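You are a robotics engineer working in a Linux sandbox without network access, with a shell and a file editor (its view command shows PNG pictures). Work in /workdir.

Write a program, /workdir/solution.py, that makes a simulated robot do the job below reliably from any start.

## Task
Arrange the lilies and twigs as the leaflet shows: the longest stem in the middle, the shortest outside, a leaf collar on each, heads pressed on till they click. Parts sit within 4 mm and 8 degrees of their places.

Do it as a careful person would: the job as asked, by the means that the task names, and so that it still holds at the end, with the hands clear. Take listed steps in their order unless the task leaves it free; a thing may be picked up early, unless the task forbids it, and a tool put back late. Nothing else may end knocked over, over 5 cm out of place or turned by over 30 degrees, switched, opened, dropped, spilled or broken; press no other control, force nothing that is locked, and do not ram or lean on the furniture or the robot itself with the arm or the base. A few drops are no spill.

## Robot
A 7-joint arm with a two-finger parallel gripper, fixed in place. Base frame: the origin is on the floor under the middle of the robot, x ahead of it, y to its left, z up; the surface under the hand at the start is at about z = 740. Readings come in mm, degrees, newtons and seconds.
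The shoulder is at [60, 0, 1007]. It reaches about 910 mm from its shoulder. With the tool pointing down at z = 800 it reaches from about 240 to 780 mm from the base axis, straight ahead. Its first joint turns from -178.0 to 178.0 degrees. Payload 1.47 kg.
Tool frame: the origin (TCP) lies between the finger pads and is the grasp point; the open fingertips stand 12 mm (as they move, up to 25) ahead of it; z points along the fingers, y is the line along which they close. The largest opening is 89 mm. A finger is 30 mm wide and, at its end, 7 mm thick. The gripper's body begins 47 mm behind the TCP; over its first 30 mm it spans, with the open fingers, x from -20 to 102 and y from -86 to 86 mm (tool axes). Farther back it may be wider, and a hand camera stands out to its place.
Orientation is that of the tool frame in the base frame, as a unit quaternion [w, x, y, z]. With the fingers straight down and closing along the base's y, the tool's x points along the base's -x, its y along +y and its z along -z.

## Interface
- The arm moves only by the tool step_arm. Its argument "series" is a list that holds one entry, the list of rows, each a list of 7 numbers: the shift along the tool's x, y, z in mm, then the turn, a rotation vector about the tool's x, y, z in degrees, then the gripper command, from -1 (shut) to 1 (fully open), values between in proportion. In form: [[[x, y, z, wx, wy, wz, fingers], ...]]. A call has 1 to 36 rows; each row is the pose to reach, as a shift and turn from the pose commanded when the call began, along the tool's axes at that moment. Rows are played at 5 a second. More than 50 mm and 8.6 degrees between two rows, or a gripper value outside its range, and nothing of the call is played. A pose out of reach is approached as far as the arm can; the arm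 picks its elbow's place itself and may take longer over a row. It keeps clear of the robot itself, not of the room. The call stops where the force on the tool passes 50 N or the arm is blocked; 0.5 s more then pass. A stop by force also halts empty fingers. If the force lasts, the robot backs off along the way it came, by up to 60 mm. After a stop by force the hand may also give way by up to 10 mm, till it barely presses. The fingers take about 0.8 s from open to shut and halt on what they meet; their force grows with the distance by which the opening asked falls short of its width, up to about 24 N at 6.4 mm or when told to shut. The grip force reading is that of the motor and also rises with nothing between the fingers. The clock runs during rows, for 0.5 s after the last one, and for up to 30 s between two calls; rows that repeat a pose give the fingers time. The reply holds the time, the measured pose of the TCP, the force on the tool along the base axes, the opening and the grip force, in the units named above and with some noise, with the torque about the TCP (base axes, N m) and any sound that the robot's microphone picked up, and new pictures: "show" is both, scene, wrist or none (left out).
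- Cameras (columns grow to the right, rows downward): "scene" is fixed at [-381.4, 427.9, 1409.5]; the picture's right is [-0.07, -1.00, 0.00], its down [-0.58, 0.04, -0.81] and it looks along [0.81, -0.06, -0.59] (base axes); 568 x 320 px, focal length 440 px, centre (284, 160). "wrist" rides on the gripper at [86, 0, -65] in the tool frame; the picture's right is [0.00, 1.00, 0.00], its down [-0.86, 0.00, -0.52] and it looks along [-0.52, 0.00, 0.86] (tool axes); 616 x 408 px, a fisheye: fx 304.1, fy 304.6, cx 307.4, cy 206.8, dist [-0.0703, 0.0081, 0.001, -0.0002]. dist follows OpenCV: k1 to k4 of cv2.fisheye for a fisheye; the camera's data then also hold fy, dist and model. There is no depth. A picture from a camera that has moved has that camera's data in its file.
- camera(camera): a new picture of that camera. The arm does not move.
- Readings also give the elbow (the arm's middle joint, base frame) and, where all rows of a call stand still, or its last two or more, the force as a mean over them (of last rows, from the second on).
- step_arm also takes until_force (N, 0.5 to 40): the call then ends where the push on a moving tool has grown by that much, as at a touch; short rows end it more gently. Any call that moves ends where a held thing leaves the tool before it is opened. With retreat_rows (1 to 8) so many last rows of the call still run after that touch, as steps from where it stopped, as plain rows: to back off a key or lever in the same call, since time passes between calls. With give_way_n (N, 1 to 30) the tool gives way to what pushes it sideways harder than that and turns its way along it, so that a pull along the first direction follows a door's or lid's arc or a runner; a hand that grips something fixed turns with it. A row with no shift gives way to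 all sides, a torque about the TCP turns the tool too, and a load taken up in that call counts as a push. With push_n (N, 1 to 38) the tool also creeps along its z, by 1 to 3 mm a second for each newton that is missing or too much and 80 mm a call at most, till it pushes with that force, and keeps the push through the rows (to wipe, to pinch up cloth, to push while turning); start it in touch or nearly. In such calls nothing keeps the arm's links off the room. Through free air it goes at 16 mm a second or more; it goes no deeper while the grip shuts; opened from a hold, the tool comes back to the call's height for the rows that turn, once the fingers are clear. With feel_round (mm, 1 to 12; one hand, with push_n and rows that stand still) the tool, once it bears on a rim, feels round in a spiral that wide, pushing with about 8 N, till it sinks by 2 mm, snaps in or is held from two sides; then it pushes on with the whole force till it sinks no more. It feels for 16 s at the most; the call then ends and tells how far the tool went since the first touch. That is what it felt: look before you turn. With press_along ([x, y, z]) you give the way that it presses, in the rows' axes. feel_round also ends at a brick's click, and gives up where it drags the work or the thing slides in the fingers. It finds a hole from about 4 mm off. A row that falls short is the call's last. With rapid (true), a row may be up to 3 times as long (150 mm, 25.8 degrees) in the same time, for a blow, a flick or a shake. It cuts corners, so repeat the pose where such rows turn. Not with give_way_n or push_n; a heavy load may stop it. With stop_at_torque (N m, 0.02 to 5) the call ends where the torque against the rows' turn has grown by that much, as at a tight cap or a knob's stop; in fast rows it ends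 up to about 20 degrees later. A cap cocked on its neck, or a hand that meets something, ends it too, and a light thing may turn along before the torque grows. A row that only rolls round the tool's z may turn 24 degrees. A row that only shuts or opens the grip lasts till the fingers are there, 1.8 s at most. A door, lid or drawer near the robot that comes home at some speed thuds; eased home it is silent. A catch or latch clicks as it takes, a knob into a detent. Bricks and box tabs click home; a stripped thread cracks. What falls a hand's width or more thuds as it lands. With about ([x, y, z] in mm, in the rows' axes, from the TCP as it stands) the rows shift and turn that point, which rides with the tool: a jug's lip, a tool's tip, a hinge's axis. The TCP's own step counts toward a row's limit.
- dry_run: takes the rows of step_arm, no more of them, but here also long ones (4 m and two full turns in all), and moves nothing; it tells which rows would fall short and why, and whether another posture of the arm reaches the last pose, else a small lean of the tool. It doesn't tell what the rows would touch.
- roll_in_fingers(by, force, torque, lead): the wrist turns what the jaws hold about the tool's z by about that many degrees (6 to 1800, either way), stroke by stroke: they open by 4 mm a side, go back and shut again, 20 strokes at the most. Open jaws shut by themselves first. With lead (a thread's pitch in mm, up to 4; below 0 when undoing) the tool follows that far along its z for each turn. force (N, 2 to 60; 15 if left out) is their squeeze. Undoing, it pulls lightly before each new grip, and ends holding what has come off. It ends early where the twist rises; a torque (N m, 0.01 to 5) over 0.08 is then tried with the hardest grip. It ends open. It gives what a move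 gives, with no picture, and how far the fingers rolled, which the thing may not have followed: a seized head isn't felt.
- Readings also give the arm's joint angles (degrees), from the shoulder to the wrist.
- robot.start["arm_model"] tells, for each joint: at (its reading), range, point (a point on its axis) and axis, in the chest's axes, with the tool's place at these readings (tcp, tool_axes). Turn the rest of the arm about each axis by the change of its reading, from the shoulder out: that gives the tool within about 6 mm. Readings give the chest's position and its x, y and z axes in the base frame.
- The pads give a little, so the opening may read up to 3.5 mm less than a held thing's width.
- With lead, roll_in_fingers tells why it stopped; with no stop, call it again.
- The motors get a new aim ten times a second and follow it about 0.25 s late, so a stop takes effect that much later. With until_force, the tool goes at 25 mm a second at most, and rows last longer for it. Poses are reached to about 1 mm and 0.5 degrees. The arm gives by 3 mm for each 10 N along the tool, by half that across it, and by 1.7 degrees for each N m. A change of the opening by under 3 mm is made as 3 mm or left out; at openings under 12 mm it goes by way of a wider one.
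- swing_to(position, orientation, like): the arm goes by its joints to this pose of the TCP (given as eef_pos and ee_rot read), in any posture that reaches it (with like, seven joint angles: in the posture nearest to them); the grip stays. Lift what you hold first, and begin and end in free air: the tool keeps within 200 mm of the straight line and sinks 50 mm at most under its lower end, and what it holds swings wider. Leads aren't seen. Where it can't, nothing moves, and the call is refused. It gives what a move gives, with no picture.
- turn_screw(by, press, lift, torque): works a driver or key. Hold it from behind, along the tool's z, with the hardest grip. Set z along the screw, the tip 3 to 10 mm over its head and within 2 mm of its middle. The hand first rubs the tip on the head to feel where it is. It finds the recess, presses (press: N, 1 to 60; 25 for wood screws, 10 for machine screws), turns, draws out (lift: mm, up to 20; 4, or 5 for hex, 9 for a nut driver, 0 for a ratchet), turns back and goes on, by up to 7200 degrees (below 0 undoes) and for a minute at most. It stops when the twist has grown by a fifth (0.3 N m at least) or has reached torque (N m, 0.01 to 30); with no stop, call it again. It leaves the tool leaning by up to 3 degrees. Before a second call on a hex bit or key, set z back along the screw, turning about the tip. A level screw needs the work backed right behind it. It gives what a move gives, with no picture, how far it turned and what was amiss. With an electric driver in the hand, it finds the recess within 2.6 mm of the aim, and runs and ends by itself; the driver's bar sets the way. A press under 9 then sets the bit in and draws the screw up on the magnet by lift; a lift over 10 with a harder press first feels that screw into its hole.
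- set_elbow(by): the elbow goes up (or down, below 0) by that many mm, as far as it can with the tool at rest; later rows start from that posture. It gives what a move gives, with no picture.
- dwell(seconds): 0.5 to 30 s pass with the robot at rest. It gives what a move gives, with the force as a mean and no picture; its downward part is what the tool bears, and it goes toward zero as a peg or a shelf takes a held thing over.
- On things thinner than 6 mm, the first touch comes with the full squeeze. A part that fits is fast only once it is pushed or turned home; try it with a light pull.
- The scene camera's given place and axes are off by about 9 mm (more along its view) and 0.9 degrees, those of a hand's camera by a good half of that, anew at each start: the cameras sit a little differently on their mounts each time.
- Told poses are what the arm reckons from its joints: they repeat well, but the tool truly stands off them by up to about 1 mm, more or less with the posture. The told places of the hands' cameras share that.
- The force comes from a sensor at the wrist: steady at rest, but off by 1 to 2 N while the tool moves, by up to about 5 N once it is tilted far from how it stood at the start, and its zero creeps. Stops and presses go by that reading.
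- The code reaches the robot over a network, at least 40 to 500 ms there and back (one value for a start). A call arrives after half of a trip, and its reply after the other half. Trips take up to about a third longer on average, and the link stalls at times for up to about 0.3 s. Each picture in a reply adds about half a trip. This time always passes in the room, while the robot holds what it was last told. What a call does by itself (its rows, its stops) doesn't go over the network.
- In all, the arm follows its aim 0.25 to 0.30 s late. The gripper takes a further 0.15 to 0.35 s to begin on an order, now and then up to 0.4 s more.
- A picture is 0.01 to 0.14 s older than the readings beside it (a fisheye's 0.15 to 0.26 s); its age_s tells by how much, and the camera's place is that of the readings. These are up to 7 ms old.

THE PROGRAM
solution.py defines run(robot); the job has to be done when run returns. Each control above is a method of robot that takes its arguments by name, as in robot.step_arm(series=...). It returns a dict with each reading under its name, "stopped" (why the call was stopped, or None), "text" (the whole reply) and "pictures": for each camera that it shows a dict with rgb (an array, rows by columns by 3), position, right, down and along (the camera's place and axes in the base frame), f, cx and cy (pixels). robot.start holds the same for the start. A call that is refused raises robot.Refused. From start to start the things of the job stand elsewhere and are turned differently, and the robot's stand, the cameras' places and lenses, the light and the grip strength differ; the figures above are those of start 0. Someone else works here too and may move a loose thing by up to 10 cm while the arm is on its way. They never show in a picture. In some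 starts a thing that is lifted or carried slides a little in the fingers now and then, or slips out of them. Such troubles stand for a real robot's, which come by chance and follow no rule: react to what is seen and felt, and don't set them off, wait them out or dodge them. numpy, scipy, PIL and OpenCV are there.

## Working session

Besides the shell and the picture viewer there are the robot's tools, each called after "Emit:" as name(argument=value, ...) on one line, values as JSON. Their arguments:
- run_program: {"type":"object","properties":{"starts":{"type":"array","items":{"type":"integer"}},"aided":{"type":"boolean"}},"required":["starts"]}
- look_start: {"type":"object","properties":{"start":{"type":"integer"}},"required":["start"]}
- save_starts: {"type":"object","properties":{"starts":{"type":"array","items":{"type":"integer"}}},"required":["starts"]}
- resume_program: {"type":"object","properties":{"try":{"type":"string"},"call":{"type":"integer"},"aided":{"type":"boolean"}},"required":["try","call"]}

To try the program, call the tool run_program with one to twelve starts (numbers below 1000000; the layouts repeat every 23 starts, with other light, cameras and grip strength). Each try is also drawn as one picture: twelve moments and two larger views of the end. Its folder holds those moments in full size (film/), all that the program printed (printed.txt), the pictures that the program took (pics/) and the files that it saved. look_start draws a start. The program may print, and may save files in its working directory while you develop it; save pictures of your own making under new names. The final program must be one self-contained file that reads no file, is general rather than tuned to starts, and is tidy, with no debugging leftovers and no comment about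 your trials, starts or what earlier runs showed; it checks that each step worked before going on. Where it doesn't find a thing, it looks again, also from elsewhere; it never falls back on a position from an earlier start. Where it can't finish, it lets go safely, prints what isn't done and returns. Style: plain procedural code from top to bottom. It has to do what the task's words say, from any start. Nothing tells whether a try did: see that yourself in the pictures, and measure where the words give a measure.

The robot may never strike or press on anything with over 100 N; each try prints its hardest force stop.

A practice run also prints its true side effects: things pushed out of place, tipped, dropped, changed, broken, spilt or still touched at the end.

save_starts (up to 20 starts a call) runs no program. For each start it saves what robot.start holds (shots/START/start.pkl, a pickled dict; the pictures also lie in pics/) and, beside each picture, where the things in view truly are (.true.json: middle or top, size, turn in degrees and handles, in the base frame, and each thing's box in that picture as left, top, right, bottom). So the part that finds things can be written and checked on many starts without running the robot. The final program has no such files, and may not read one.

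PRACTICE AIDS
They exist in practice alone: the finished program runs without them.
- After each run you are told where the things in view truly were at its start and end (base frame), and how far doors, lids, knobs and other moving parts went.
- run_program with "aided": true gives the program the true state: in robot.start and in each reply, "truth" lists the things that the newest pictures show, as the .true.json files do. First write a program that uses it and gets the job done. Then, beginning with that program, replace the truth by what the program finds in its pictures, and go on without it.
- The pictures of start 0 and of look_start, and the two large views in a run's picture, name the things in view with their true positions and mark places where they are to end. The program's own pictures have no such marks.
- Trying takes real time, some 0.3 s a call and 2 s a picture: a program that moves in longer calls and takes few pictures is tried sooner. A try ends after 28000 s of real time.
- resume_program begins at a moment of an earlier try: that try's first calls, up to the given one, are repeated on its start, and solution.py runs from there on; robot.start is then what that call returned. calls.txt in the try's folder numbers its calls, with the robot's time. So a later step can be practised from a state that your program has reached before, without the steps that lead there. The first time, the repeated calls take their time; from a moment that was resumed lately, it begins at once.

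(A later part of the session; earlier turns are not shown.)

```bash
cd /workdir && ./lg 23 26 7 8 | head -90; sed -n '271,322p' runs/023_start26/replies.txt | cut -c1-170
```

```text
=== step 7 [('short', 0, 0)] call 229 t 703 real 488
plan short [72.5 513. 796. ] n 70 (([72., 6., 0., 0., 0.]), '10+4', ([88.4, 12. , -0. , 111.1, 0.4, 57.5, -1.9]))
plan short [119.3 475.6 796. ] n 70 (([72., 6., 0., 0., 0.]), '10+4', ([82.7, 5.8, -0. , 119.3, 0.5, 55.5, 7.4]))
 fit part short #232 p92 d [0.5 0.2 0. -0.5 -0.3 -0. ] score 0.77 ERR [0.9 -0.4 0. ] tilt 1/0 yaw -0/-39.0
plan short [72.9 513.6 796. ] n 70 (([72., 6., 0., 0., 0.]), '11+4', ([88.5, 12.6, 0. , 110.2, 0.1, 58.3, -1.6]))
 fit part short #235 p93 d [0.3 -0.1 -0. -0.1 -0.1 -0. ] score 0.77 ERR [1. -0.4 0. ] tilt 1/0 yaw -0/-39.0
plan short [73. 513.6 796. ] n 70 (([72., 6., 0., 0., 0.]), '10+4', ([88.6, 12.8, 0. , 110. , -0. , 58.5, -1.4]))
gap 6.0 6 [0.4 -0. 0.3 -0. 0.1 -0. ]
 call 240 stopped in row 6: the held thing left the tool; the commanded pose is now the measured one ['heard: thud']
TROUBLE the short stem slipped out of the fingers
=== step 7 [('short', 0, 0)] call 240 t 735 real 508
 found long True [236. 557.9 811. ] 0.37 [-0. 0. 1.]
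 found medium True [200. 548.9 811. ] 0.35 [0. 0. 1.]
 found long True [221. 554.9 811. ] 0.37 [-0. -0. 1.]
 found long True [251. 560.9 811. ] 0.35 [0. 0. 1.]
 found short True [185. 545.9 811. ] 0.44 [0. -0. 1.]
plan short [119.3 475.6 796. ] n 70 (([72., 6., 0., 0., 0.]), '10+4', ([82.7, 5.8, -0. , 119.3, 0.5, 55.5, 7.4]))
plan short [189.2 546.6 796. ] n 70 (([72., 6., 0., 0., 0.]), '10+4', ([75.8, 20.6, 0.1, 99.3, 1.6, 60.5, 0.1]))
gone short [189.2 546.6 796. ]
 found long True [242.2 566.6 811. ] 0.07 [0. 0. 1.]
 found long True [203.2 554.6 811. ] 0.04 [-0. 0. 1.]
 found long True [182.2 554.6 811. ] 0.07 [-0. -0. 1.]
 found long True [218.2 563.6 811. ] 0.07 [0. 0. 1.]
 found short False [242.2 557.6 780. ] 0.80 [1. 0.2 -0. ]
TROUBLE the short stem has been moved
=== step 7 [('short', 0, 0)] call 247 t 754 real 524
plan short [119.3 475.6 796. ] n 70 (([72., 6., 0., 0., 0.]), '10+4', ([82.7, 5.8, -0. , 119.3, 0.5, 55.5, 7.4]))
plan short [205.7 548.6 780.6] n 12 (([66., 6., 80., 0., 2.]), '71+15', ([68.2, 32.3, 0.5, 87.5, 10.5, 67.4, 51.2]))
 fit part short #251 p99 d [0.4 -0.7 0. -0.6 -0.1 -0. ] score 0.79 ERR [0.6 -0.5 0. ] tilt 1/0 yaw -0/-39.0
plan short [119.6 475.5 796. ] n 70 (([72., 6., 0., 0., 0.]), '11+4', ([82.7, 6.4, -0. , 118.4, 0.2, 56.4, 7.6]))
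 fit part short #254 p100 d [-0.1 -0.2 -0. -0.2 0.1 -0. ] score 0.79 ERR [0.6 -0.6 0. ] tilt 1/0 yaw -0/-39.0
plan short [119.6 475.4 796. ] n 70 (([72., 6., 0., 0., 0.]), '10+4', ([82.7, 6.6, -0. , 118.1, 0.3, 56.6, 7.5]))
gap 6.0 6 [0.6 -0.1 -0.2 0.2 0.3 0.2]
 fit load short #262 p102 d [-0.3 -0.5 0.2 -0.6 0.1 -0. ] score 0.71 0.74 ERR [-0.3 -0.8 -0.2] tilt 10/9 yaw -73/-112.0
 fit stand stand #262 p102 d [-2. -0.1 0. 0. 0. -0.1] score 0.21 0.22 
 fit load short #265 p104 d [-0.3 -0.3 0.3 0.1 -0.2 0. ] score 0.73 0.73 ERR [-0.2 -0.8 0.2] tilt 10/10 yaw -74/-113.0
 fit stand stand #265 p104 d [-0.2 -0.1 0. 0. 0. 0. ] score 0.22 0.22 
engage [-2 0] False height -0.2 of 27.5 [0.2, 0.0, 0.7]
 fit stand stand #271 p106 d [0.6 0.1 0. 0. 0. -0.1] score 0.21 0.20 
 fit placed0 short #271 p106 d [-0.9 -1.8 0. -2.4 2.1 -0. ] score 0.72 0.93 ERR [0.2 -1.5 0.5] tilt 13/12 yaw -74/-113.0
=== step 8 [('short', 4, 0)] call 271 t 821 real 568
plan short [205.7 548.6 780.6] n 12 (([66., 6., -80., 0., 2.]), '43+17', ([68.2, 32.3, 0.5, 87.4, 10.5, 67.4, -128.8]))
 fit part short #276 p108 d [-4.6 3.2 0.6 0.4 2.7 -0. ] score 0.78 ERR [0.6 1.5 -1.2] tilt 95/93 yaw -167/-80.0
plan short [205.6 551.5 782.8] n 16 (([66., 6., -80., 0., 2.]), '40+17', ([67.2, 34.7, 0.4, 83.8, 12.5, 70.5, -129.9]))
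 fit part short #279 p109 d [-0.5 -0.1 0. -0. 0.6 -0. ] score 0.79 ERR [0.7 1.4 -1.2] tilt 95/93 yaw -167/-80.0
plan short [205.7 551.4 782.8] n 16 (([66., 6., -80., 0., 2.]), '37+17', ([66.9, 35.1, 0.4, 83.1, 12.9, 71.1, -130.3]))
gap 6.0 6 [-0.4 0.7 -1.9 -0.1 0. -0.3]
 fit load short #288 p111 d [-0.4 -0.7 -0.6 -0.5 -0.4 -0. ] score 0.69 0.71 ERR [-0.8 0.8 1.3] tilt 10/12 yaw 2/-56.0
 fit stand stand #288 p111 d [1.5 0.1 0. 0. 0. 0.2] score 0.12 0.12 
 fit load short #291 p113 d [-0.1 -0.2 -0. 0. -0.2 0. ] score 0.70 0.72 ERR [-1.5 1. 1.3] tilt 10/13 yaw 2/-56.0
 fit stand stand #291 p113 d [1.1 -0.2 0. 0. 0. -0. ] score 0.11 0.12 
engage [-2 0] False height 29.0 of 27.5 [-1.7, 0.4, 0.2]
engage [0 0] False height 28.6 of 27.5 [-1.5, 0.3, 0.4]
engage [0 2] False height 28.8 of 27.5 [-1.5, 0.5, 0.3]
engage [0 -2] False height 28.7 of 27.5 [-1.5, 0.7, 0.3]
engage [-4 0] False height 1.5 of 27.5 [-1.1, 0.0, 0.3]
 fit stand stand #309 p115 d [1.1 0.6 0. 0. 0. -0.1] score 0.17 0.18 
 fit placed4 short #309 p115 d [0. 0. 0. 0.1 0. 0. ] score -0.00 0.99 ERR [-82.9 -68.9 81.7] tilt 10/93 yaw 2/-51.0
 fit placed4 short #319 p119 d [0. 0. 0. 0. 0. 0.] score 0.00 1.00 ERR [-82.9 -68.9 81.7] tilt 10/93 yaw 2/-51.0
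TROUBLE a short stem is not in its place
=== step 8 [('short', 4, 0)] call 319 t 941 real 635
 found short False [489.1 512.1 744. ] 0.76 [-0.8 -0.5 0. ]
plan short [517.2 530.1 744.1] n 2 (([78., 6., -90., 0., 1.]), '34+76', ([34. , 53. , 27.3, 64.2, -22.9, 68.5, 27.2]))
 fit part short #326 p123 d [-6.3 0.1 0.9 0.3 6.2 0. ] score 0.79 ERR [0.6 -1.1 -0.9] tilt 95/93 yaw 33/-51.0
plan short [516.6 529.9 745.1] n 3 None
TROUBLE the short stem cannot be taken as it lies
=== step 8 [('short', 4, 0)] call 326 t 961 real 647
plan short [516.6 529.9 745.1] n 3 None
plan short [516.6 529.9 745.1] n 3 None
TROUBLE no short stem can be taken as it lies
=== step 8 [('short', 4, 0)] call 327 t 964 real 650
 found short False [518.6 531.9 744. ] 0.80 [-0.8 -0.5 -0.1]
plan short [516.3 530. 744.6] n 1 None
plan short [516.3 530. 744.6] n 1 None
TROUBLE no short stem can be taken as it lies
=== step 8 [('short', 4, 0)] call 331 t 976 real 657
 found short False [518.3 532. 744. ] 0.80 [-0.8 -0.5 -0.1]
plan short [516.5 530.2 744.6] n 1 None
plan short [516.5 530.2 744.6] n 1 None
TROUBLE no short stem can be taken as it lies
=== step 8 [('short', 4, 0)] call 335 t 987 real 663
 found short False [482.5 508.2 744. ] 0.80 [-0.8 -0.5 -0.1]
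plan short [516.3 529.8 744.6] n 3 None
plan short [516.3 529.8 744.6] n 3 None
TROUBLE no short stem can be taken as it lies
=== step 8 [('short', 4, 0)] call 339 t 998 real 671
 found short False [521.3 531.8 744. ] 0.80 [-0.8 -0.5 -0.1]
plan short [516.9 530.2 745.5] n 4 None
plan short [516.9 530.2 745.5] n 4 None
TROUBLE no short stem can be taken as it lies
270 819.0 [647.4, 228.8, 932.9] [0.0, 0.4, -0.3] 24.1 0.0 [23. 39. -8. 67. 14. 80. 12.] None []
271 821.2 [645.7, 292.2, 940.8] [-0.1, 0.2, -0.2] 24.1 0.1 [26. 45. -6. 56. 14. 84. 18.] None []
272 824.8 [645.7, 292.1, 980.4] [0.0, 0.2, -0.8] 24.1 0.0 [26. 47. -6. 46. 14. 92. 20.] None []
273 829.3 [466.1, 480.6, 926.2] [-0.3, 0.4, 0.1] 24.1 0.1 [ 37.  40.  14.  68.   1.  78. -52.] None []
274 833.7 [237.9, 555.8, 873.2] [-0.4, 0.2, -0.2] 24.1 0.0 [  43.   37.   34.   87.  -10.   68. -117.] None []
275 835.4 [232.1, 587.1, 872.1] [-0.1, 0.4, -0.1] 24.1 0.1 [  48.   42.   32.   79.  -11.   70. -114.] None []
276 837.6 [246.0, 525.0, 872.0] [-0.3, 0.2, 0.1] 24.1 0.2 [  38.   32.   35.   95.   -8.   65. -119.] None []
277 840.0 [242.2, 559.7, 871.5] [-0.2, 0.4, 0.1] 24.1 0.1 [  42.   39.   34.   84.   -9.   70. -117.] None []
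278 842.1 [242.3, 559.6, 871.8] [-0.2, 0.4, 0.1] 17.9 0.1 [  42.   39.   34.   84.   -9.   70. -117.] None []
279 843.6 [236.0, 558.4, 845.1] [-0.2, 0.4, 0.1] 17.9 0.1 [  43.   41.   34.   87.  -10.   66. -116.] None []
280 845.8 [234.7, 557.6, 838.9] [-0.1, 0.5, 0.1] 17.9 0.1 [  43.   41.   34.   87.   -9.   66. -117.] None []
281 849.1 [225.8, 556.4, 806.3] [-0.7, -1.4, 4.4] 17.9 0.2 [  44.   43.   32.   90.   -9.   61. -117.] None []
282 851.9 [226.3, 556.7, 806.0] [0.8, -0.6, 4.4] 6.0 26.8 [  44.   43.   32.   90.   -9.   61. -117.] None []
283 855.0 [225.5, 556.2, 859.5] [0.0, 0.6, 0.2] 6.0 27.4 [  43.   38.   34.   88.   -8.   67. -117.] None []
284 857.3 [225.9, 555.5, 899.6] [-0.1, 0.4, 0.0] 6.0 26.7 [  43.   36.   35.   85.   -6.   72. -117.] None []
285 862.5 [401.6, 470.0, 953.4] [-1.6, 0.4, -0.5] 6.0 26.8 [  71.   24.    7.  120. -102.   81.  -43.] None []
286 863.8 [401.4, 471.0, 915.3] [-1.7, 0.4, -0.5] 6.0 27.1 [  71.   29.    7.  118. -102.   82.  -40.] None []
287 865.6 [401.1, 501.1, 909.9] [-1.5, 0.6, -0.6] 6.0 27.2 [  72.   34.    7.  112. -101.   83.  -42.] None []
288 867.8 [402.4, 438.4, 918.1] [-1.5, 0.5, -0.6] 6.0 26.8 [  70.   25.    6.  125. -103.   82.  -38.] None []
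289 870.1 [399.3, 469.6, 914.6] [-1.6, 0.6, -0.6] 6.0 26.8 [  73.   29.    5.  119. -102.   82.  -39.] None []
290 871.9 [403.9, 485.9, 882.7] [-1.6, 0.3, -0.2] 6.0 26.6 [  73.   36.    5.  114. -102.   83.  -38.] None []
291 873.9 [403.6, 446.7, 888.0] [-1.5, 0.5, -0.4] 6.0 27.0 [  72.   30.    4.  122. -103.   83.  -35.] None []
292 876.5 [406.2, 465.9, 877.8] [-1.4, 0.3, -0.4] 6.0 27.2 [  72.   34.    4.  118. -103.   83.  -36.] None []
293 878.7 [406.0, 465.6, 872.0] [-1.7, 0.4, 0.2] 6.0 27.2 [  73.   35.    4.  118. -104.   83.  -35.] stopped in row 6: the force on the tool changed by as much as was as
294 880.0 [405.3, 466.8, 879.2] [-1.7, 0.2, -0.6] 6.0 26.9 [  72.   34.    4.  117. -103.   83.  -36.] None []
295 881.3 [404.8, 466.0, 876.8] [-1.6, 0.3, -0.5] 6.0 27.4 [  73.   34.    4.  118. -103.   83.  -35.] None []
296 883.3 [405.1, 465.3, 871.6] [-1.5, 0.3, 0.4] 6.0 27.1 [  73.   35.    4.  118. -104.   83.  -35.] stopped in row 6: the force on the tool changed by as much as was as
297 884.7 [403.5, 466.5, 878.1] [-1.4, 0.5, -0.3] 6.0 27.2 [  73.   34.    5.  118. -103.   84.  -36.] None []
298 886.0 [404.1, 464.3, 877.9] [-1.5, 0.4, -0.5] 6.0 26.8 [  72.   34.    4.  118. -103.   83.  -35.] None []
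299 888.2 [404.9, 463.5, 871.9] [-1.5, 0.5, 0.3] 6.0 27.6 [  72.   35.    4.  118. -104.   83.  -34.] stopped in row 6: the force on the tool changed by as much as was as
300 889.6 [403.2, 464.2, 878.9] [-1.6, 0.4, -0.3] 6.0 27.1 [  72.   34.    5.  118. -103.   83.  -36.] None []
301 890.9 [404.2, 467.9, 876.6] [-1.5, 0.4, -0.4] 6.0 27.2 [  73.   35.    4.  117. -104.   84.  -35.] None []
302 893.0 [405.2, 467.7, 871.4] [-1.5, 0.7, 0.3] 6.0 27.0 [  73.   36.    4.  117. -104.   84.  -35.] stopped in row 6: the force on the tool changed by as much as was as
303 894.3 [403.7, 468.6, 877.8] [-1.4, 0.2, -0.6] 6.0 26.9 [  72.   34.    5.  117. -103.   83.  -36.] None []
304 895.6 [407.9, 465.8, 877.6] [-1.3, 0.4, -0.6] 6.0 27.0 [  72.   34.    4.  118. -104.   83.  -35.] None []
305 900.4 [412.4, 462.2, 845.3] [-1.1, 0.0, 0.3] 6.0 27.0 [  72.   39.    4.  116. -105.   83.  -32.] stopped in row 19: the force on the tool changed by as much as was a
306 902.5 [411.8, 462.5, 845.4] [-1.2, 0.4, 0.0] 17.9 0.1 [  72.   39.    4.  116. -104.   84.  -32.] None []
307 906.3 [346.6, 461.1, 848.0] [-1.1, 0.1, -0.3] 17.9 0.2 [ 77.  38.   8. 119. -98.  89. -32.] None []
308 908.1 [347.5, 429.2, 852.0] [-1.7, 0.6, -0.5] 17.9 0.1 [ 76.  34.   8. 126. -98.  89. -29.] None []
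309 910.2 [347.2, 429.5, 882.1] [-1.6, 0.4, -0.3] 17.9 0.0 [ 76.  28.   8. 127. -98.  88. -32.] None []
310 916.8 [361.2, 452.1, 948.5] [-1.0, 0.4, -0.5] 17.9 0.1 [ 71.  26.  11. 106. -72.  88.  44.] None []
311 921.5 [335.7, 503.5, 1020.5] [0.0, 0.0, -0.7] 17.9 0.0 [ 70.  23.  10.  87. -48.  86. 113.] None []
312 922.8 [336.3, 503.3, 980.4] [-0.3, 0.0, -0.3] 17.9 0.1 [ 70.  25.  10.  90. -49.  82. 117.] None []
313 924.1 [367.2, 490.6, 945.2] [-0.6, 0.0, -0.6] 17.9 0.1 [ 67.  26.   8.  94. -50.  76. 118.] None []
314 926.0 [350.2, 446.9, 943.9] [-0.2, -0.2, -0.2] 17.9 0.1 [ 66.  17.   9. 107. -50.  72. 121.] None []
315 928.4 [386.0, 531.6, 945.3] [-0.3, -0.1, -0.5] 17.9 0.0 [ 68.  35.   8.  81. -50.  79. 115.] None []
316 933.0 [387.1, 474.2, 947.5] [0.1, -0.1, -0.3] 17.9 0.2 [ 40.  22.  23.  94. -21.  67.  33.] None []
317 936.3 [435.2, 434.9, 1021.1] [0.1, 0.1, -0.3] 17.9 0.1 [ 10.   7.  34. 109.  22.  49. -60.] None []
318 938.2 [480.1, 437.3, 1019.8] [-0.3, 0.1, -0.1] 17.9 0.0 [ 11.  15.  32. 100.  17.  52. -59.] None []
319 940.6 [387.6, 433.8, 1021.3] [0.2, 0.2, -0.3] 17.9 0.2 [ 11.  -1.  36. 116.  27.  48. -60.] None []
320 943.8 [388.8, 413.4, 1061.5] [-0.2, 0.4, -0.5] 17.9 0.1 [ 10.  -6.  33. 114.  28.  56. -62.] None []
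321 947.5 [437.3, 465.8, 994.4] [0.1, -0.4, -0.1] 17.9 0.0 [ 21.  12.  33. 106. -12.  44.  13.] None []
```

```bash
cd /workdir && cat dev/sf.py | head -60; OMP_NUM_THREADS=1 python dev/sf.py 23 26 291:stand:400:4 291:load:400:2; grep "fit stand" runs/023_start26/log.txt | awk '{print $4,$7,$8,$9,$(NF-3),$(NF-1),$NF}' | tail -22
```

```text
# sf.py run start call:tag ... -> v/sf.png
exec(open('/workdir/dev/off.py').read())
d=rdir(int(sys.argv[1]),sys.argv[2]); FS=rfits(d); ims=[]
for a in sys.argv[3:]:
    c,tag,*rest=a.split(':'); F=[f for f in FS if f['call']==int(c) and f['tag'].startswith(tag)][0]
    V=rviews(d,F,tag=='load'); size=float(rest[0]) if rest else 60
    kind=F['kind']
    for v in V[-int(rest[1]) if len(rest)>1 else -3:]:
        if kind=='socket': ims.append(draw(v,[('stand',F['fixtures']['stand'])],point_of(F['after'],z=27),size,400))
        else: ims.append(draw(v,[(kind,F['after'])],None,size,400))
while len(ims)%3 and len(ims)>3: ims.append(ims[0]*0)
cv2.imwrite('/workdir/v/sf.png',np.vstack([np.hstack(ims[i:i+3]) for i in range(0,len(ims),3)]))
#106 [-0.1 -0.2 0. ] 0.27 0.27
#119 [ 0.9 -0.4 0.1] 0.28 0.28
#122 [0.2 0. 0. ] 0.29 0.29
#128 [ 0.1 -0. 0.1] 0.28 0.28
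#146 [0.8 0. 0. 0.1] 0.25 0.25
#149 [ 0.2 -0.3 0.1] 0.26 0.26
#155 [-0.1 -0.1 0. -0.1] 0.23 0.23
#168 [-1.4 -0.6 0. -0.1] 0.32 0.33
#171 [ 0.1 0. ] 0.33 0.33
#177 [ 0. -0.1 ] 0.31 0.31
#194 [-0.6 0.2 0. -0.1] 0.29 0.29
#197 [-0.1 -0. 0. ] 0.29 0.29
#206 [-0.1 0.1 0. ] 0.28 0.28
#220 [ 1.3 -0. ] 0.31 0.31
#223 [ 0. -0.1 ] 0.31 0.31
#229 [-0.4 -0. 0. ] 0.29 0.29
#262 [-2. -0.1 0. -0.1] 0.21 0.22
#265 [-0.2 -0.1 0. ] 0.22 0.22
#271 [ 0.6 0.1 -0.1] 0.21 0.20
#288 [1.5 0.1 0. 0.2] 0.12 0.12
#291 [ 1.1 -0.2 ] 0.11 0.12
#309 [ 1.1 0.6 -0.1] 0.17 0.18
```

View /workdir/v/sf.png

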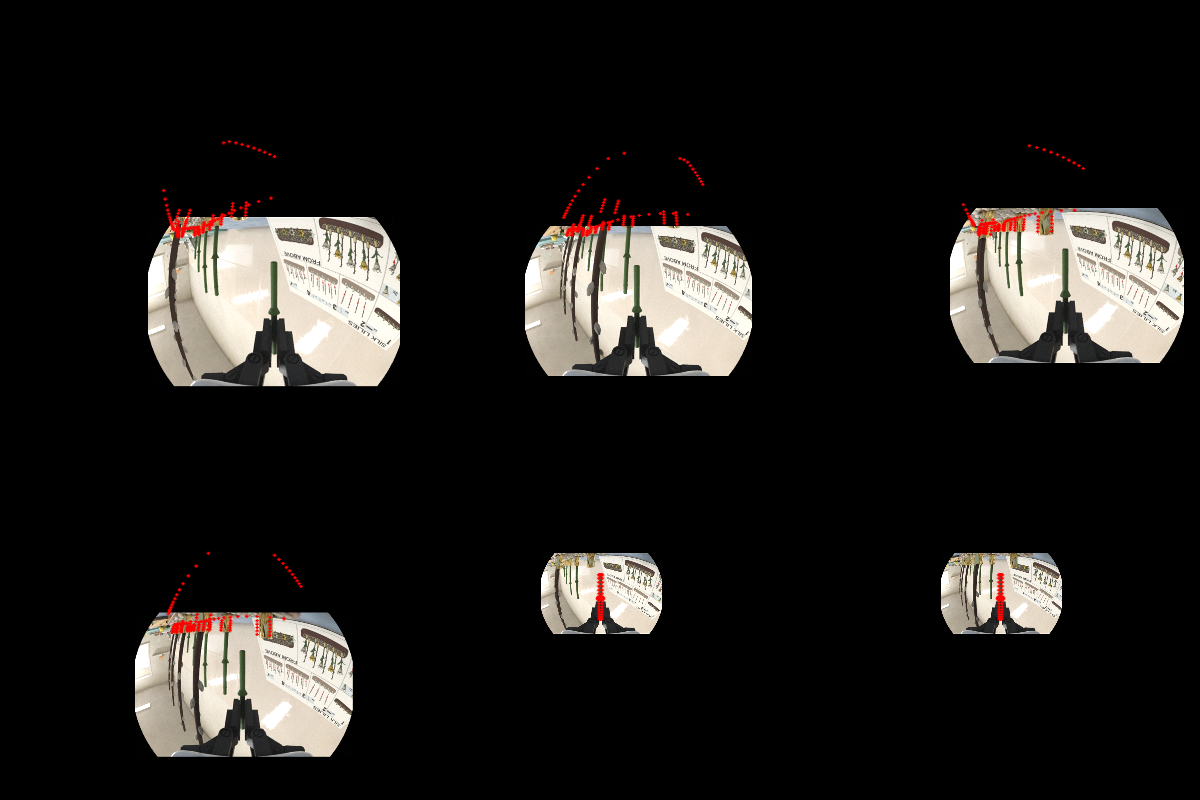

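```bash
cd /workdir && ./lg 23 31 17 | tail -12; ./lg 23 31 12 | head -12;  ./lg 23 31 15 | head -30; cat runs/023_start31/printed.txt | tail -5
```

```text
 fit part yellow #547 p195 d [0. 0. 0.1 0. -0. 0.5] score 0.75 ERR [126.3 -222.1 -166.4] tilt 74/7 yaw -81/100.0
plan yellow [615.5 146.8 754.2] n 6 (([61.5, 56. , -65. , 0. , 0. ]), '49+9', ([11.5, 16.5, 0.5, 119.9, 6.8, 36. , -28.4]))
gap 56.0 56 [0.9 0.6 -0.4 -0.1 0.1 -0. ]
 fit load yellow #557 p197 d [-1. -0.7 -0.1 1.3 0.3 1.4] score 0.73 0.74 ERR [-159.6 -90.8 55.7] tilt 3/7 yaw -80/100.0
 fit stand stand #557 p197 d [0. 0. 0. 0. 0. -0.] score 0.00 0.00 
 fit placed3 medium #557 p197 d [0.2 0.1 0. 0.5 0.2 0. ] score 0.79 0.16 ERR [0.7 0.5 0.3] tilt 5/7 yaw -7/-46.0
 fit load yellow #560 p199 d [-0.3 -0.1 -0.1 0.2 -0.4 0.5] score 0.72 0.73 ERR [-144.2 -94.2 26.3] tilt 5/7 yaw -81/100.0
 fit stand stand #560 p199 d [8.7 4.5 0. 0. 0. -0.4] score 0.00 0.29 
 fit placed3 medium #560 p199 d [-0.3 -1.4 0.1 -5.5 1.8 0. ] score 0.68 0.12 ERR [-1.3 -3.8 0.4] tilt 3/7 yaw -7/-46.0
 fit load yellow #562 p201 d [-0.7 0.1 0. -0.2 -0.7 -0.3] score 0.73 0.70 ERR [-149. -102.7 26.1] tilt 6/7 yaw -82/100.0
 fit stand stand #562 p201 d [18.7 16. 0. 0. 0. 1.5] score 0.00 0.13 
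 fit placed3 medium #562 p201 d [-0.3 -0.5 0. -2.2 0.6 0. ] score 0.09 0.26 ERR [-7.1 -32.1 0.4] tilt 4/7 yaw -5/-46.0
=== step 12 [('collar', 3, 65)] call 318 t 920 real 654
plan collar [500.2 79.3 751.4] n 23 (([12., 14., 0., -11., 0.]), '54+39', ([11.7, 8.9, 0.1, 129.7, -1.5, 41.8, -40.2]))
plan collar [550.8 78.4 746.4] n 0 None
 fit part collar #324 p128 d [0.3 -0.3 0.1 0.5 0.4 -0.3] score 0.84 ERR [-0.2 -0.6 -0.2] tilt 1/0 yaw 53/53.0
plan collar [500.7 79.3 751.5] n 17 (([12., 14., 0., -11., 0.]), '66+34', ([11.6, 9.5, 0. , 128.7, -1.3, 42.8, -40.1]))
 fit part collar #327 p129 d [-0.1 -0.1 0.2 0.1 -0.1 0.1] score 0.84 ERR [-0.2 -0.7 0. ] tilt 1/0 yaw 53/53.0
plan collar [500.8 79.2 751.7] n 10 (([12., 14., -15., 4., 2.]), '124+20', ([20.6, 12. , 2.1, 125.6, -27. , 53. , -10. ]))
 fit part collar #330 p130 d [0.5 0. 0.3 -0.2 -0.7 -0.1] score 0.83 ERR [-0.1 -0.4 0.3] tilt 1/0 yaw 53/53.0
plan collar [500.9 79.6 752. ] n 15 (([12., 14., 0., -11., 0.]), '94+39', ([11.4, 9. , 0. , 129.6, -0.7, 41.8, -40.9]))
 fit part collar #333 p131 d [-0.5 0.2 -0.4 0.1 0.8 0.1] score 0.84 ERR [-0.4 -0.6 -0.1] tilt 1/0 yaw 53/53.0
plan collar [500.6 79.4 751.6] n 17 (([12., 14., 0., -11., 0.]), '61+34', ([11.6, 9.5, 0. , 128.8, -1.2, 42.9, -40.4]))
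TROUBLE the fingers met something on their way to the leaf collar
=== step 15 [('white', 4, 0)] call 447 t 1310 real 914
plan white [939.7 -49. 753.6] n 1 (([61.5, 56. , -25. , 0. , 0. ]), '51+5', ([-35.7, 67.9, 41.9, 70.6, -5.8, 14.7, -50.1]))
plan white [707.1 263.4 753.6] n 1 (([61.5, 56. , -75. , 0. , 0. ]), '62+9', ([23. , 67.5, 0.2, 32. , 1.2, 79.5, 143.1]))
 fit part white #453 p167 d [-2.2 0.6 0.5 -1.3 1.9 -2.3] score 0.81 ERR [230.7 -315.1 0.7] tilt 74/73 yaw -90/-6.0
plan white [939.9 -49.4 755.3] n 0 None
TROUBLE the white head cannot be taken as it lies
=== step 15 [('white', 4, 0)] call 453 t 1329 real 922
plan white [939.9 -49.4 755.3] n 0 None
plan white [707.1 263.4 753.6] n 1 (([61.5, 56. , -75. , 0. , 0. ]), '62+9', ([23. , 67.5, 0.2, 32. , 1.2, 79.5, 143.1]))
 fit part white #458 p169 d [-0.6 1.1 0.5 0.4 0.8 0.1] score 0.74 ERR [-0.6 0.2 -0.3] tilt 74/73 yaw 125/-6.0
plan white [706.7 263.9 754.3] n 0 None
TROUBLE the white head cannot be taken as it lies
=== step 15 [('white', 4, 0)] call 458 t 1345 real 929
plan white [939.9 -49.4 755.3] n 0 None
plan white [706.7 263.9 754.3] n 0 None
plan white [939.9 -49.4 755.3] n 6 (([61.5, 56. , -12. , 0. , 0. ]), '51+52', ([-47.3, 79.7, 59.2, 75.7, 2.6, 6.6, -74.5]))
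 fit part white #464 p171 d [0.5 -0.4 -0.8 0.1 0.3 -0.3] score 0.81 ERR [231.1 -314.8 -0.3] tilt 74/73 yaw -90/-6.0
plan white [940.4 -49.1 754.3] n 6 (([61.5, 56. , -12. , 0. , 0. ]), '55+52', ([-47.4, 80.4, 59.6, 75.4, 2.6, 6.8, -74.8]))
 fit part white #467 p172 d [0.2 0.3 -0.1 0.2 -0.1 0.6] score 0.78 ERR [231.3 -315. -0.4] tilt 74/73 yaw -89/-6.0
plan white [940.6 -49.3 754.2] n 8 (([61.5, 56. , -12. , 0. , 0. ]), '53+52', ([-47.4, 80.3, 59.6, 75.7, 2.2, 6.1, -74.9]))
gap 56.0 56 [0.6 0.8 -0.1 -0.2 0.2 0. ]
 fit load white #477 p174 d [1.3 0.2 -0.5 0.8 0. 0.3] score 0.74 0.74 ERR [-424. 233.3 -85.3] tilt 73/12 yaw -38/96.0
=== step 15 [('white', 4, 0)] call 482 t 1417 real 965
plan white [706.7 263.9 754.3] n 0 None
plan white [140.4 641.3 755.4] n 6 (([61.5, 56. , -45. , 0. , 0. ]), '18+4', ([94.4, 19.5, -10.4, 128.9, 0.2, 3.5, 7.4]))
 fit part white #486 p176 d [0.2 0.2 0.9 -0.4 0.1 -2. ] score 0.75 ERR [-403.6 226.9 -138.9] tilt 74/12 yaw -40/96.0
plan white [140.7 640.4 755.7] n 6 (([61.5, 56. , -45. , 0. , 0. ]), '20+4', ([84.7, 19. , -1.7, 129.2, -2.2, 3.2, 8.4]))
 fit part white #489 p177 d [-0. 0.1 -0.1 -0. -0. 0.1] score 0.75 ERR [-403.5 227.1 -138.8] tilt 74/12 yaw -40/96.0
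plan white [140.8 640.5 755.7] n 6 (([61.5, 56. , -45. , 0. , 0. ]), '17+4', ([84.6, 19. , -1.7, 129.2, -2.8, 3.3, 8.8]))
gap 56.0 56 [0.2 -0.4 -0.3 -0. 0.3 0.3]
    values = np.hstack([contrast(shape, view, poses, unspun, poses[0], band) for view in views])
    return _nx.concatenate(arrs, 1, dtype=dtype, casting=casting)
           ~~~~~~~~~~~~~~~^^^^^^^^^^^^^^^^^^^^^^^^^^^^^^^^^^^^^^^
ValueError: need at least one array to concatenate
```

```bash
cd /workdir && sed -n '334,340p' runs/023_start31/replies.txt | cut -c1-200;  W=150 ./lg 23 41 10 | grep -v "fit" | head -24; sed -n '318,324p' runs/023_start41/replies.txt | cut -c1-200
```

```text
333 957.0 [508.9, 89.2, 808.3] [0.0, -0.2, 0.2] 24.5 0.2 [  6.  12.   5. 131.  -3.  37. -39.] None []
334 959.6 [507.6, 88.9, 801.8] [-0.1, -0.1, 0.1] 24.5 0.1 [  6.  14.   5. 130.  -3.  38. -39.] None []
335 963.2 [508.3, 88.4, 771.0] [-0.1, -0.1, 1.3] 24.5 0.0 [  7.  18.   5. 130.  -4.  33. -38.] stopped in row 13: the force on the tool changed by as much as was asked; the commanded pose now lies on 
336 966.5 [508.3, 89.0, 831.2] [-0.1, -0.1, 0.0] 24.5 0.0 [  6.  10.   6. 129.  -3.  42. -39.] None []
337 973.9 [508.1, 89.0, 833.0] [-0.1, -0.1, 0.2] 24.5 0.0 [ 14.  10.  -3. 129.  -0.  42.  53.] None []
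338 978.0 [508.7, 89.8, 835.5] [-0.1, -0.1, 0.1] 24.5 0.1 [ 22.  10. -10. 128.   1.  43. 138.] None []
339 979.8 [482.8, 108.9, 835.5] [0.1, -0.2, 0.2] 24.5 0.0 [ 24.   6.  -9. 134.   0.  41. 142.] None []
=== step 10 [('collar', 4, 125)] call 284 t 718 real 510
plan collar [692.1 362.4 751.2] n 30 None
plan collar [501.5 99.9 764. ] n 68 None
plan collar [793.9 291.3 751.6] n 20 None
plan collar [823.8 170.6 751.6] n 0 None
plan collar [692.1 362.4 751.2] n 134 (([12., 14., 0., -8., 1.]), '50+58', ([28.3, 44. , 0.5, 79.9, 2. , 41. , 80.2]))
plan collar [691.1 361.7 752.5] n 164 (([12., 14., 0., -8., 1.]), '53+58', ([27.5, 44.2, 0.9, 79.3, 3.8, 41.8, 78.2]))
plan collar [691.3 361.9 752.7] n 154 (([12., 14., 0., -8., 1.]), '52+58', ([27.5, 44.6, 0.9, 78.5, 3.8, 42.6, 78.7]))
gap 15.7 14 [0.2 -0.9 -0.3 -0. -0. -0. ]
=== step 10 [('collar', 4, 125)] call 304 t 783 real 567
plan collar [501.5 99.9 764. ] n 68 None
plan collar [793.9 291.3 751.6] n 20 None
plan collar [823.8 170.6 751.6] n 0 None
plan collar [440.9 200.2 752.5] n 128 None
plan collar [501.5 99.9 764. ] n 205 (([12., 14., -15., 11., 0.]), '40+58', ([14. , 18. , 0.1, 112.5, -2.7, 64. , -7.2]))
plan collar [502. 99.1 764.6] n 198 (([12., 14., -15., 11., 0.]), '41+58', ([13.7, 18.6, 0.1, 111.6, -2.3, 64.8, -7.3]))
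plan collar [501.9 99.1 764.6] n 198 (([12., 14., -15., 11., 0.]), '40+58', ([13.8, 18.6, 0.1, 111.7, -2.5, 64.8, -7. ]))
gap 14.8 14 [-0.3 0. -0. -0.2 -0.1 0.3]
 call 321 stopped in row 13: the arm was blocked (forearm on something outside); the commanded pose is now the measured one []
=== step 10 [('collar', 4, 125)] call 323 t 855 real 633
plan collar [793.9 291.3 751.6] n 20 None
plan collar [823.8 170.6 751.6] n 0 None
plan collar [440.9 200.2 752.5] n 128 None
plan collar [242.6 413.2 756.5] n 140 None
317 841.7 [253.8, 383.2, 816.2] [-0.2, 1.1, 0.3] 14.8 28.0 [  8.  29.  58. 120. -25.  62.  23.] None []
318 843.3 [219.0, 404.1, 816.3] [0.0, 1.1, 0.3] 14.8 27.8 [ 13.  30.  58. 120. -25.  62.  28.] None []
319 845.0 [236.1, 393.3, 815.1] [-0.1, 1.2, 0.2] 14.8 28.1 [ 11.  29.  58. 120. -25.  62.  26.] None []
320 846.3 [235.9, 392.8, 781.3] [-0.2, 1.1, 0.1] 14.8 27.7 [ 14.  33.  54. 121. -28.  57.  28.] None []
321 849.4 [238.2, 405.7, 772.2] [-0.1, 1.0, 0.3] 14.8 28.0 [ 15.  35.  53. 121. -31.  55.  29.] stopped in row 13: the arm was blocked (forearm on something outside); the commanded pose is now the mea
322 851.3 [237.9, 406.0, 772.0] [0.0, 1.0, 0.2] 24.9 0.0 [ 15.  35.  53. 121. -31.  54.  29.] None []
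323 854.7 [245.6, 416.7, 834.3] [-0.2, 0.9, 0.2] 24.9 0.0 [ 12.  29.  58. 116. -24.  63.  25.] None []
```

```bash
cd /workdir && W=150 ./lg 23 48 0 | head -50;  sed -n '49,53p' runs/023_start48/replies.txt | cut -c1-200
```

```text
=== step 0 [('twig', 5, 0)] call 28 t 83 real 92
plan yellow [742.5 264.6 753.3] n 19 (([61.5, 56. , -90. , 0. , 0. ]), '49+49', ([12.5, 51.7, 15.5, 67.3, -23.2, 47.9, -145.8]))
 fit part yellow #32 p16 d [-1.1 2.3 -0.1 0.3 0.2 -1.2] score 0.77 ERR [0.3 0.9 0.6] tilt 74/73 yaw 63/-66.0
plan yellow [741.8 265.9 755.1] n 26 (([61.5, 56. , -90. , 0. , 0. ]), '52+49', ([13.5, 52.4, 15.2, 65.4, -24. , 50. , -144.8]))
 fit part yellow #35 p17 d [0.3 -0.2 0.2 -0.5 -1.3 -0.9] score 0.73 ERR [0.3 0.8 1. ] tilt 72/73 yaw 61/-66.0
plan yellow [741.9 265.8 755.5] n 27 (([61.5, 56. , -90. , 0. , 0. ]), '51+49', ([14. , 51.3, 14.7, 67.5, -25.8, 48.4, -142.6]))
gap 56.0 56 [-0.2 -0.1 0.1 0.2 -0.1 0.1]
 fit load yellow #44 p19 d [-0.6 -0.5 0.3 0.4 0.8 2.3] score 0.73 0.74 ERR [0.3 -1.5 -0.1] tilt 72/74 yaw -32/-162.0
=== step 0 [('twig', 5, 0)] call 49 t 163 real 127
plan twig [230.8 533.2 850.7] n 28 (([182. , 6.7, 0. , 0. , 0. ]), '12+3', ([71.3, 15.5, -0. , 88.5, 1.4, 75.5, -80.9]))
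plan twig [304.3 562.7 850.7] n 23 (([182. , 6.7, 0. , 0. , 0. ]), '12+3', ([65.6, 27.5, -0.1, 71.1, 1.5, 80.6, -89.3]))
plan twig [337.7 478.8 850.7] n 22 (([182. , 6.7, 0. , 0. , 0. ]), '12+3', ([59.1, 14.5, -0. , 89.7, 1.2, 75.5, 84.7]))
plan twig [263.8 449.5 850.7] n 33 (([182. , 6.7, 0. , 0. , 0. ]), '12+3', ([64.7, 3.1, -0. , 104.1, 1.2, 72.9, -89.6]))
TROUBLE the arm did not get where it was sent
=== step 0 [('twig', 5, 0)] call 51 t 171 real 135
plan twig [230.8 533.2 850.7] n 28 (([182. , 6.7, 0. , 0. , 0. ]), '12+3', ([71.3, 15.5, -0. , 88.5, 1.4, 75.5, -80.9]))
plan twig [304.3 562.7 850.7] n 23 (([182. , 6.7, 0. , 0. , 0. ]), '12+3', ([65.6, 27.5, -0.1, 71.1, 1.5, 80.6, -89.3]))
plan twig [337.7 478.8 850.7] n 22 (([182. , 6.7, 0. , 0. , 0. ]), '12+3', ([59.1, 14.5, -0. , 89.7, 1.2, 75.5, 84.7]))
plan twig [263.8 449.5 850.7] n 33 (([182. , 6.7, 0. , 0. , 0. ]), '12+3', ([64.7, 3.1, -0. , 104.1, 1.2, 72.9, -89.6]))
 fit part twig #56 p21 d [0. 0.8 0. 0.6 0. -4.2] score 0.73 ERR [-0.6 -1.4 0.5] tilt 1/1 yaw -71/-69.0
plan twig [337.4 478.6 850.8] n 22 (([182. , 6.7, 0. , 0. , 0. ]), '18+3', ([59.3, 13.7, -0. , 90.9, 0.8, 74.6, 89.3]))
 fit part twig #59 p22 d [0.5 -0. 0. -0. -0.2 -0. ] score 0.72 ERR [-0.5 -1.5 0.5] tilt 1/1 yaw -71/-69.0
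plan twig [337.5 478.5 850.8] n 22 (([182. , 6.7, 0. , 0. , 0. ]), '12+3', ([59.4, 13.9, -0. , 90.6, 0.7, 74.9, 89.4]))
gap 6.4 6.7 [-0.1 -0.3 0.1 0.9 -0.2 0.5]
 fit load twig #66 p24 d [-0.4 0.2 -0.2 -1.7 0.5 -0.5] score 0.79 0.80 ERR [-1.7 -0.6 -0.7] tilt 8/8 yaw -16/-16.0
 fit stand stand #66 p24 d [-1.8 0.6 0. 0. 0. -0.1] score 0.30 0.30 
 fit load twig #69 p26 d [0.1 -0. -0.3 0.1 0.2 0.3] score 0.76 0.77 ERR [-1. -0.1 -0.5] tilt 10/10 yaw -15/-16.0
 fit stand stand #69 p26 d [-0.2 0.1 0. 0. 0. -0.1] score 0.31 0.31 
engage [0 0] False height 26.5 of 27.5 [0.4, 0.3, 0.0]
engage [-2 0] False height 26.5 of 27.5 [0.3, 0.4, 0.4]
engage [2 0] False height 26.6 of 27.5 [0.2, 0.1, 0.5]
engage [0 2] False height 26.3 of 27.5 [0.1, 0.3, 0.5]
engage [0 -2] False height 26.6 of 27.5 [0.4, 0.1, 0.6]
engage [-4 0] False height 26.7 of 27.5 [0.4, 0.3, 0.6]
engage [4 0] False height 26.6 of 27.5 [0.6, 0.2, 0.3]
TROUBLE the twig does not go in
=== step 0 [('twig', 5, 0)] call 90 t 254 real 187
 fit load twig #94 p28 d [-0. 0.1 -0. -0.2 0.1 -1.5] score 0.79 0.78 ERR [-0.6 0.1 -0.6] tilt 10/10 yaw -18/-17.0
 fit stand stand #94 p28 d [0.2 0. 0. 0. 0. -0.1] score 0.30 0.30 
 fit load twig #97 p30 d [-0.4 -0.1 0. 0.1 -0.4 -0.2] score 0.74 0.75 ERR [-1.8 -0.4 -0.2] tilt 10/10 yaw -16/-15.0
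 fit stand stand #97 p30 d [-0.1 -0.1 0. 0. 0. 0. ] score 0.31 0.31 
engage [0 0] False height 26.6 of 27.5 [0.5, 0.0, 0.4]
engage [-2 0] True height -1.4 of 27.5 [-0.7, 0.2, 1.9]
 fit stand stand #106 p32 d [-0.2 -0.1 0. 0. 0. 0.1] score 0.29 0.29 
 fit placed5 twig #106 p32 d [-1.4 -0.3 0. 2. 1.9 -0. ] score 0.68 1.00 ERR [0.7 -1.9 0.5] tilt 13/13 yaw -16/-14.0
48 158.7 [77.4, 634.7, 777.0] [-0.7, -0.3, -0.4] 68.0 0.1 [83. 62.  9. 51. -5. 82.  7.] None []
49 162.8 [81.3, 650.4, 838.7] [-0.6, -0.1, -0.4] 68.0 0.1 [ 86.  72.   5.  23.  -1. 100.   6.] None []
50 169.5 [81.2, 650.4, 839.6] [-0.7, -0.1, -0.4] 24.4 0.0 [ 86.  72.   5.  23.  -1. 100.   6.] None []
51 171.0 [81.2, 650.4, 839.6] [-0.5, -0.1, -0.4] 24.4 0.0 [ 86.  72.   5.  23.  -1. 100.   6.] None []
52 172.3 [82.2, 648.7, 843.3] [-0.8, 0.0, -0.6] 24.4 0.1 [86. 68.  4. 28. -0. 98.  5.] None []
```

```bash
cd /workdir && W=170 ./lg 23 48 11 | head -64; sed -n '386,406p' runs/023_start48/replies.txt | cut -c1-130
```

```text
=== step 11 [('collar', 1, 115)] call 341 t 934 real 647
plan collar [858.1 151. 752.3] n 12 (([12., 14., 0., 8., 2.]), '86+21', ([10. , 50.6, 0.2, 76. , 0.3, 24.1, -92.2]))
plan collar [608.8 -71.7 764.1] n 8 (([12., 14., 0., 8., 2.]), '92+21', ([0.1, 17. , 5.6, 121.1, -47.9, 43.6, 21.6]))
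plan collar [616.6 -114.8 749. ] n 0 None
 fit part collar #346 p124 d [-0.1 -0.4 -0.3 1.4 0. -0.5] score 0.86 ERR [0.9 -0.9 0.3] tilt 1/0 yaw 101/-78.0
plan collar [858.9 151.1 752. ] n 12 (([12., 14., 0., 8., 2.]), '89+21', ([10.2, 51.7, -0.1, 73.1, -0.2, 27.3, -91.1]))
 fit part collar #349 p125 d [-0.3 -0.4 0. -0.3 0.4 -0. ] score 0.79 ERR [1.3 -1. 0.4] tilt 1/0 yaw 101/-78.0
plan collar [859.3 150.9 752.1] n 12 (([12., 14., 0., 8., 2.]), '87+21', ([10.5, 51.6, -0.3, 73.5, -0.7, 26.8, -90.6]))
gap 16.0 14 [-0.4 0.1 -0.1 -0.1 -0.1 0. ]
 fit load collar #357 p127 d [-1.8 1. 0.9 -2.4 -7.6 -4.2] score 0.44 0.58 ERR [-2.6 -2. 1.1] tilt 10/34 yaw 94/-102.0
 fit stand stand #357 p127 d [-1.9 0.6 0. 0. 0. -0.1] score 0.25 0.25 
 fit placed1 medium #357 p127 d [1.8 0.2 0. -0.2 -1. 0. ] score 0.80 0.93 ERR [0.8 -0.3 0.2] tilt 5/6 yaw -31/-100.0
TROUBLE the leaf collar cannot be put down as it is held
=== step 11 [('collar', 1, 115)] call 357 t 976 real 674
TROUBLE the arm did not get where it was sent
=== step 11 [('collar', 1, 115)] call 359 t 984 real 680
 fit load collar #365 p129 d [0.3 -0. 0.3 0.2 0.1 0.8] score 0.57 0.62 ERR [-1.7 2.1 0.8] tilt 0/28 yaw 23/-174.0
=== step 11 [('collar', 1, 115)] call 370 t 1009 real 696
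plan collar [608.8 -71.7 764.1] n 8 (([12., 14., 0., 8., 2.]), '92+20', ([0.1, 17. , 5.6, 121.1, -47.9, 43.6, 21.6]))
plan collar [616.6 -114.8 749. ] n 0 None
plan collar [399.9 160.3 755.1] n 137 (([12., 14., 0., 0., 0.]), '38+33', ([25.3, -5.4, 0.1, 146.7, -0.3, 38.6, 3.7]))
 fit part collar #373 p131 d [4.2 -7.5 -2.5 -1.8 -15. -11.1] score 0.37 ERR [-0.4 5.2 8.4] tilt 15/89 yaw 11/-172.0
 found collar True [402.9 154.3 748. ] 0.49 [0.2 -0.5 0.9]
 found collar True [420.9 145.3 748. ] 0.19 [0. 0. 1.]
 found collar True [387.9 142.3 748. ] 0.44 [-0.2 -0.3 0.9]
 found collar True [435.9 139.3 748. ] 0.27 [-0.3 0.4 0.9]
 found collar False [402.9 154.3 748. ] 0.73 [0.2 -1. 0.1]
 fit anew collar #373 p131 d [2.2 2. 4.1 86.5 -11.1 -8.4] score 0.73 ERR [0.6 -1.2 1. ] tilt 87/89 yaw 9/-172.0
plan collar [403.1 151. 747.8] n 0 None
TROUBLE the leaf collar cannot be taken as it lies
=== step 11 [('collar', 1, 115)] call 373 t 1020 real 712
plan collar [608.8 -71.7 764.1] n 8 (([12., 14., 0., 8., 2.]), '92+20', ([0.1, 17. , 5.6, 121.1, -47.9, 43.6, 21.6]))
plan collar [616.6 -114.8 749. ] n 0 None
plan collar [403.1 151. 747.8] n 0 None
 fit part collar #377 p133 d [-0.3 0.2 0.3 2.1 0.7 -0.8] score 0.86 ERR [0.7 -0.9 0.7] tilt 0/0 yaw 19/19.0
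plan collar [608.7 -71.9 764.4] n 16 (([12., 14., 0., 8., 2.]), '104+20', ([5.4, 17.3, -0.8, 120. , -41.9, 42.9, 16.8]))
 fit part collar #380 p134 d [0.1 0.1 -0.2 -0.2 -0.2 0. ] score 0.83 ERR [0.7 -0.7 0.5] tilt 1/0 yaw 19/19.0
plan collar [608.7 -71.7 764.2] n 16 (([12., 14., 0., 8., 2.]), '98+20', ([5.4, 17.2, -0.8, 120.3, -42.4, 42.7, 17.4]))
gap 3.9 14 [1.4 2.9 -5.9 -0.4 0.5 0.4]
TROUBLE the fingers did not close on the leaf collar as planned
=== step 11 [('collar', 1, 115)] call 384 t 1052 real 729
plan collar [608.7 -71.7 764.2] n 75 (([12., 14., 0., -8., 2.]), '95+24', ([6.8, 19.7, -1.6, 116.7, -41.1, 43.7, 16.5]))
plan collar [616.6 -114.8 749. ] n 0 None
plan collar [403.1 151. 747.8] n 0 None
 fit part collar #388 p136 d [-9.8 -6.3 -6. -24.1 7. -17. ] score 0.38 ERR [-5.8 7.5 6.1] tilt 25/80 yaw 1/45.0
 found collar True [599.7 -80.7 748. ] 0.38 [-0. 0.3 1. ]
 found collar True [626.7 -77.7 760. ] 0.62 [0.3 -0.5 0.8]
 fit anew collar #388 p136 d [5.9 -9.1 0.9 37.4 -18.8 74.9] score 0.62 ERR [14.3 -4.6 11.3] tilt 38/80 yaw 92/45.0
plan collar [621.2 -84.8 762.7] n 32 None
TROUBLE the leaf collar cannot be taken as it lies
=== step 11 [('collar', 1, 115)] call 388 t 1063 real 742
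plan collar [621.2 -84.8 762.7] n 32 None
plan collar [616.6 -114.8 749. ] n 0 None
plan collar [403.1 151. 747.8] n 0 None
plan collar [616.6 -114.8 749. ] n 0 None
plan collar [403.1 151. 747.8] n 60 (([28.3, 83.5, -30. , 0. , 3. ]), '116+15', ([-45. , 52.5, 29.1, 108.8, -149.6, -57.9, 35. ]))
 fit part collar #393 p138 d [-0.3 -2.1 -0.5 1.9 0.1 -4.2] score 0.81 ERR [0.4 -0.9 -1.6] tilt 89/89 yaw 9/-172.0
plan collar [402.9 151.4 745.3] n 28 (([28.3, 83.5, 90. , -10. , 2. ]), '148+73', ([20.1, -2.9, 0.2, 145.9, -1.1, 39.1, 101.9]))
 fit part collar #399 p140 d [-1.2 0.7 0. -0.7 -0.7 1.7] score 0.84 ERR [-1. -1.1 -0.7] tilt 88/89 yaw 9/-172.0
plan collar [401.5 151.1 746.2] n 49 (([28.3, 83.5, -30. , 0. , 3. ]), '148+22', ([-44.9, 54.3, 29.2, 107.3, -150.3, -59. , 37.8]))
 fit part collar #404 p142 d [1.2 1.7 1.2 0.7 1.4 -3.5] score 0.85 ERR [0.8 -2. 0.7] tilt 89/89 yaw 10/-172.0
plan collar [403.2 150.3 747.7] n 43 (([28.3, 83.5, -30. , 0. , 4. ]), '122+29', ([-41.6, 24.5, 26.4, 132.3, 44. , 66.6, -145.7]))
TROUBLE there is no free way to the next place
=== step 11 [('collar', 1, 115)] call 404 t 1142 real 808
385 1054.7 [592.7, -51.3, 839.1] [-1.9, -1.0, -0.8] 24.9 0.1 [-28.  22.  34. 118. -56.  49.  24.] None []
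386 1059.5 [601.7, -28.0, 845.0] [-1.9, -1.2, -0.9] 24.9 0.1 [-26.  24.  34. 115. -55.  52.  24.] None []
387 1061.2 [610.3, -55.7, 859.5] [-2.0, -1.1, -1.0] 24.9 0.1 [-28.  23.  34. 114. -54.  52.  20.] None []
388 1063.3 [592.0, -1.3, 828.1] [-2.0, -1.2, -1.1] 24.9 0.0 [-22.  25.  34. 116. -56.  53.  29.] None []
389 1069.7 [585.0, 18.9, 868.1] [-1.9, -1.1, -1.1] 24.9 0.2 [-23.  20.  38. 116. -51.  57.  27.] None []
390 1086.6 [413.4, 74.4, 840.5] [-1.1, 1.3, -1.1] 24.9 0.0 [ -38.   44.   20.  112. -141.  -64.   30.] None []
391 1087.9 [413.8, 74.3, 800.9] [-1.1, 1.4, -0.6] 24.9 0.0 [ -37.   50.   18.  110. -141.  -62.   27.] None []
392 1089.5 [445.2, 79.4, 801.7] [-1.1, 1.1, -0.7] 24.9 0.1 [ -33.   52.   18.  103. -140.  -64.   31.] None []
393 1091.6 [382.2, 68.6, 800.0] [-1.2, 1.4, -1.0] 24.9 0.0 [ -40.   46.   19.  117. -142.  -59.   24.] None []
394 1102.2 [382.1, 69.0, 839.6] [-1.2, 1.2, -0.7] 24.9 0.0 [ -40.   40.   19.  119. -141.  -63.   26.] None []
395 1106.8 [600.5, 99.3, 861.8] [-0.5, -1.9, -0.5] 24.9 0.1 [ -4.  14.   5. 134. -58.  -6.  59.] None []
396 1111.0 [410.0, 127.9, 864.8] [-0.6, 0.1, -0.5] 24.9 0.0 [ 10.  -8.  10. 144.   0.  47. 101.] None []
397 1112.3 [410.0, 126.6, 825.5] [-0.6, -0.2, -0.6] 24.9 0.1 [ 10.  -3.  10. 146.  -0.  39. 101.] None []
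398 1114.0 [378.0, 122.2, 827.1] [-0.5, 0.1, -0.7] 24.9 0.1 [ 11.  -9.  10. 152.   2.  39. 101.] None []
399 1116.1 [440.8, 133.0, 824.6] [-0.6, -0.1, -0.7] 24.9 0.0 [ 10.   3.  10. 140.  -2.  40. 101.] None []
400 1131.7 [616.1, 148.2, 843.6] [-0.2, -1.8, -0.7] 24.9 0.0 [-17.  24.  22. 130. -49. -11.  47.] None []
401 1136.1 [414.1, 73.2, 837.4] [-1.2, 1.0, -0.9] 24.9 0.1 [-101.   94.   82.  137.  -43.   66.  -76.] None []
402 1138.2 [413.1, 73.1, 798.7] [-1.1, 1.0, -0.8] 24.9 0.1 [-101.   96.   76.  136.  -47.   64.  -79.] None []
403 1140.3 [414.2, 74.3, 797.3] [-0.9, 1.0, -0.8] 24.9 0.1 [-101.   96.   76.  136.  -47.   64.  -79.] None []
404 1142.0 [413.4, 73.3, 797.5] [-1.0, 1.0, -0.6] 24.9 0.1 [-101.   96.   76.  136.  -47.   64.  -78.] None []
405 1148.6 [419.5, 35.5, 821.6] [-1.1, 1.1, -0.8] 24.9 0.0 [-103.   94.   81.  133.  -42.   70.  -81.] None []
```

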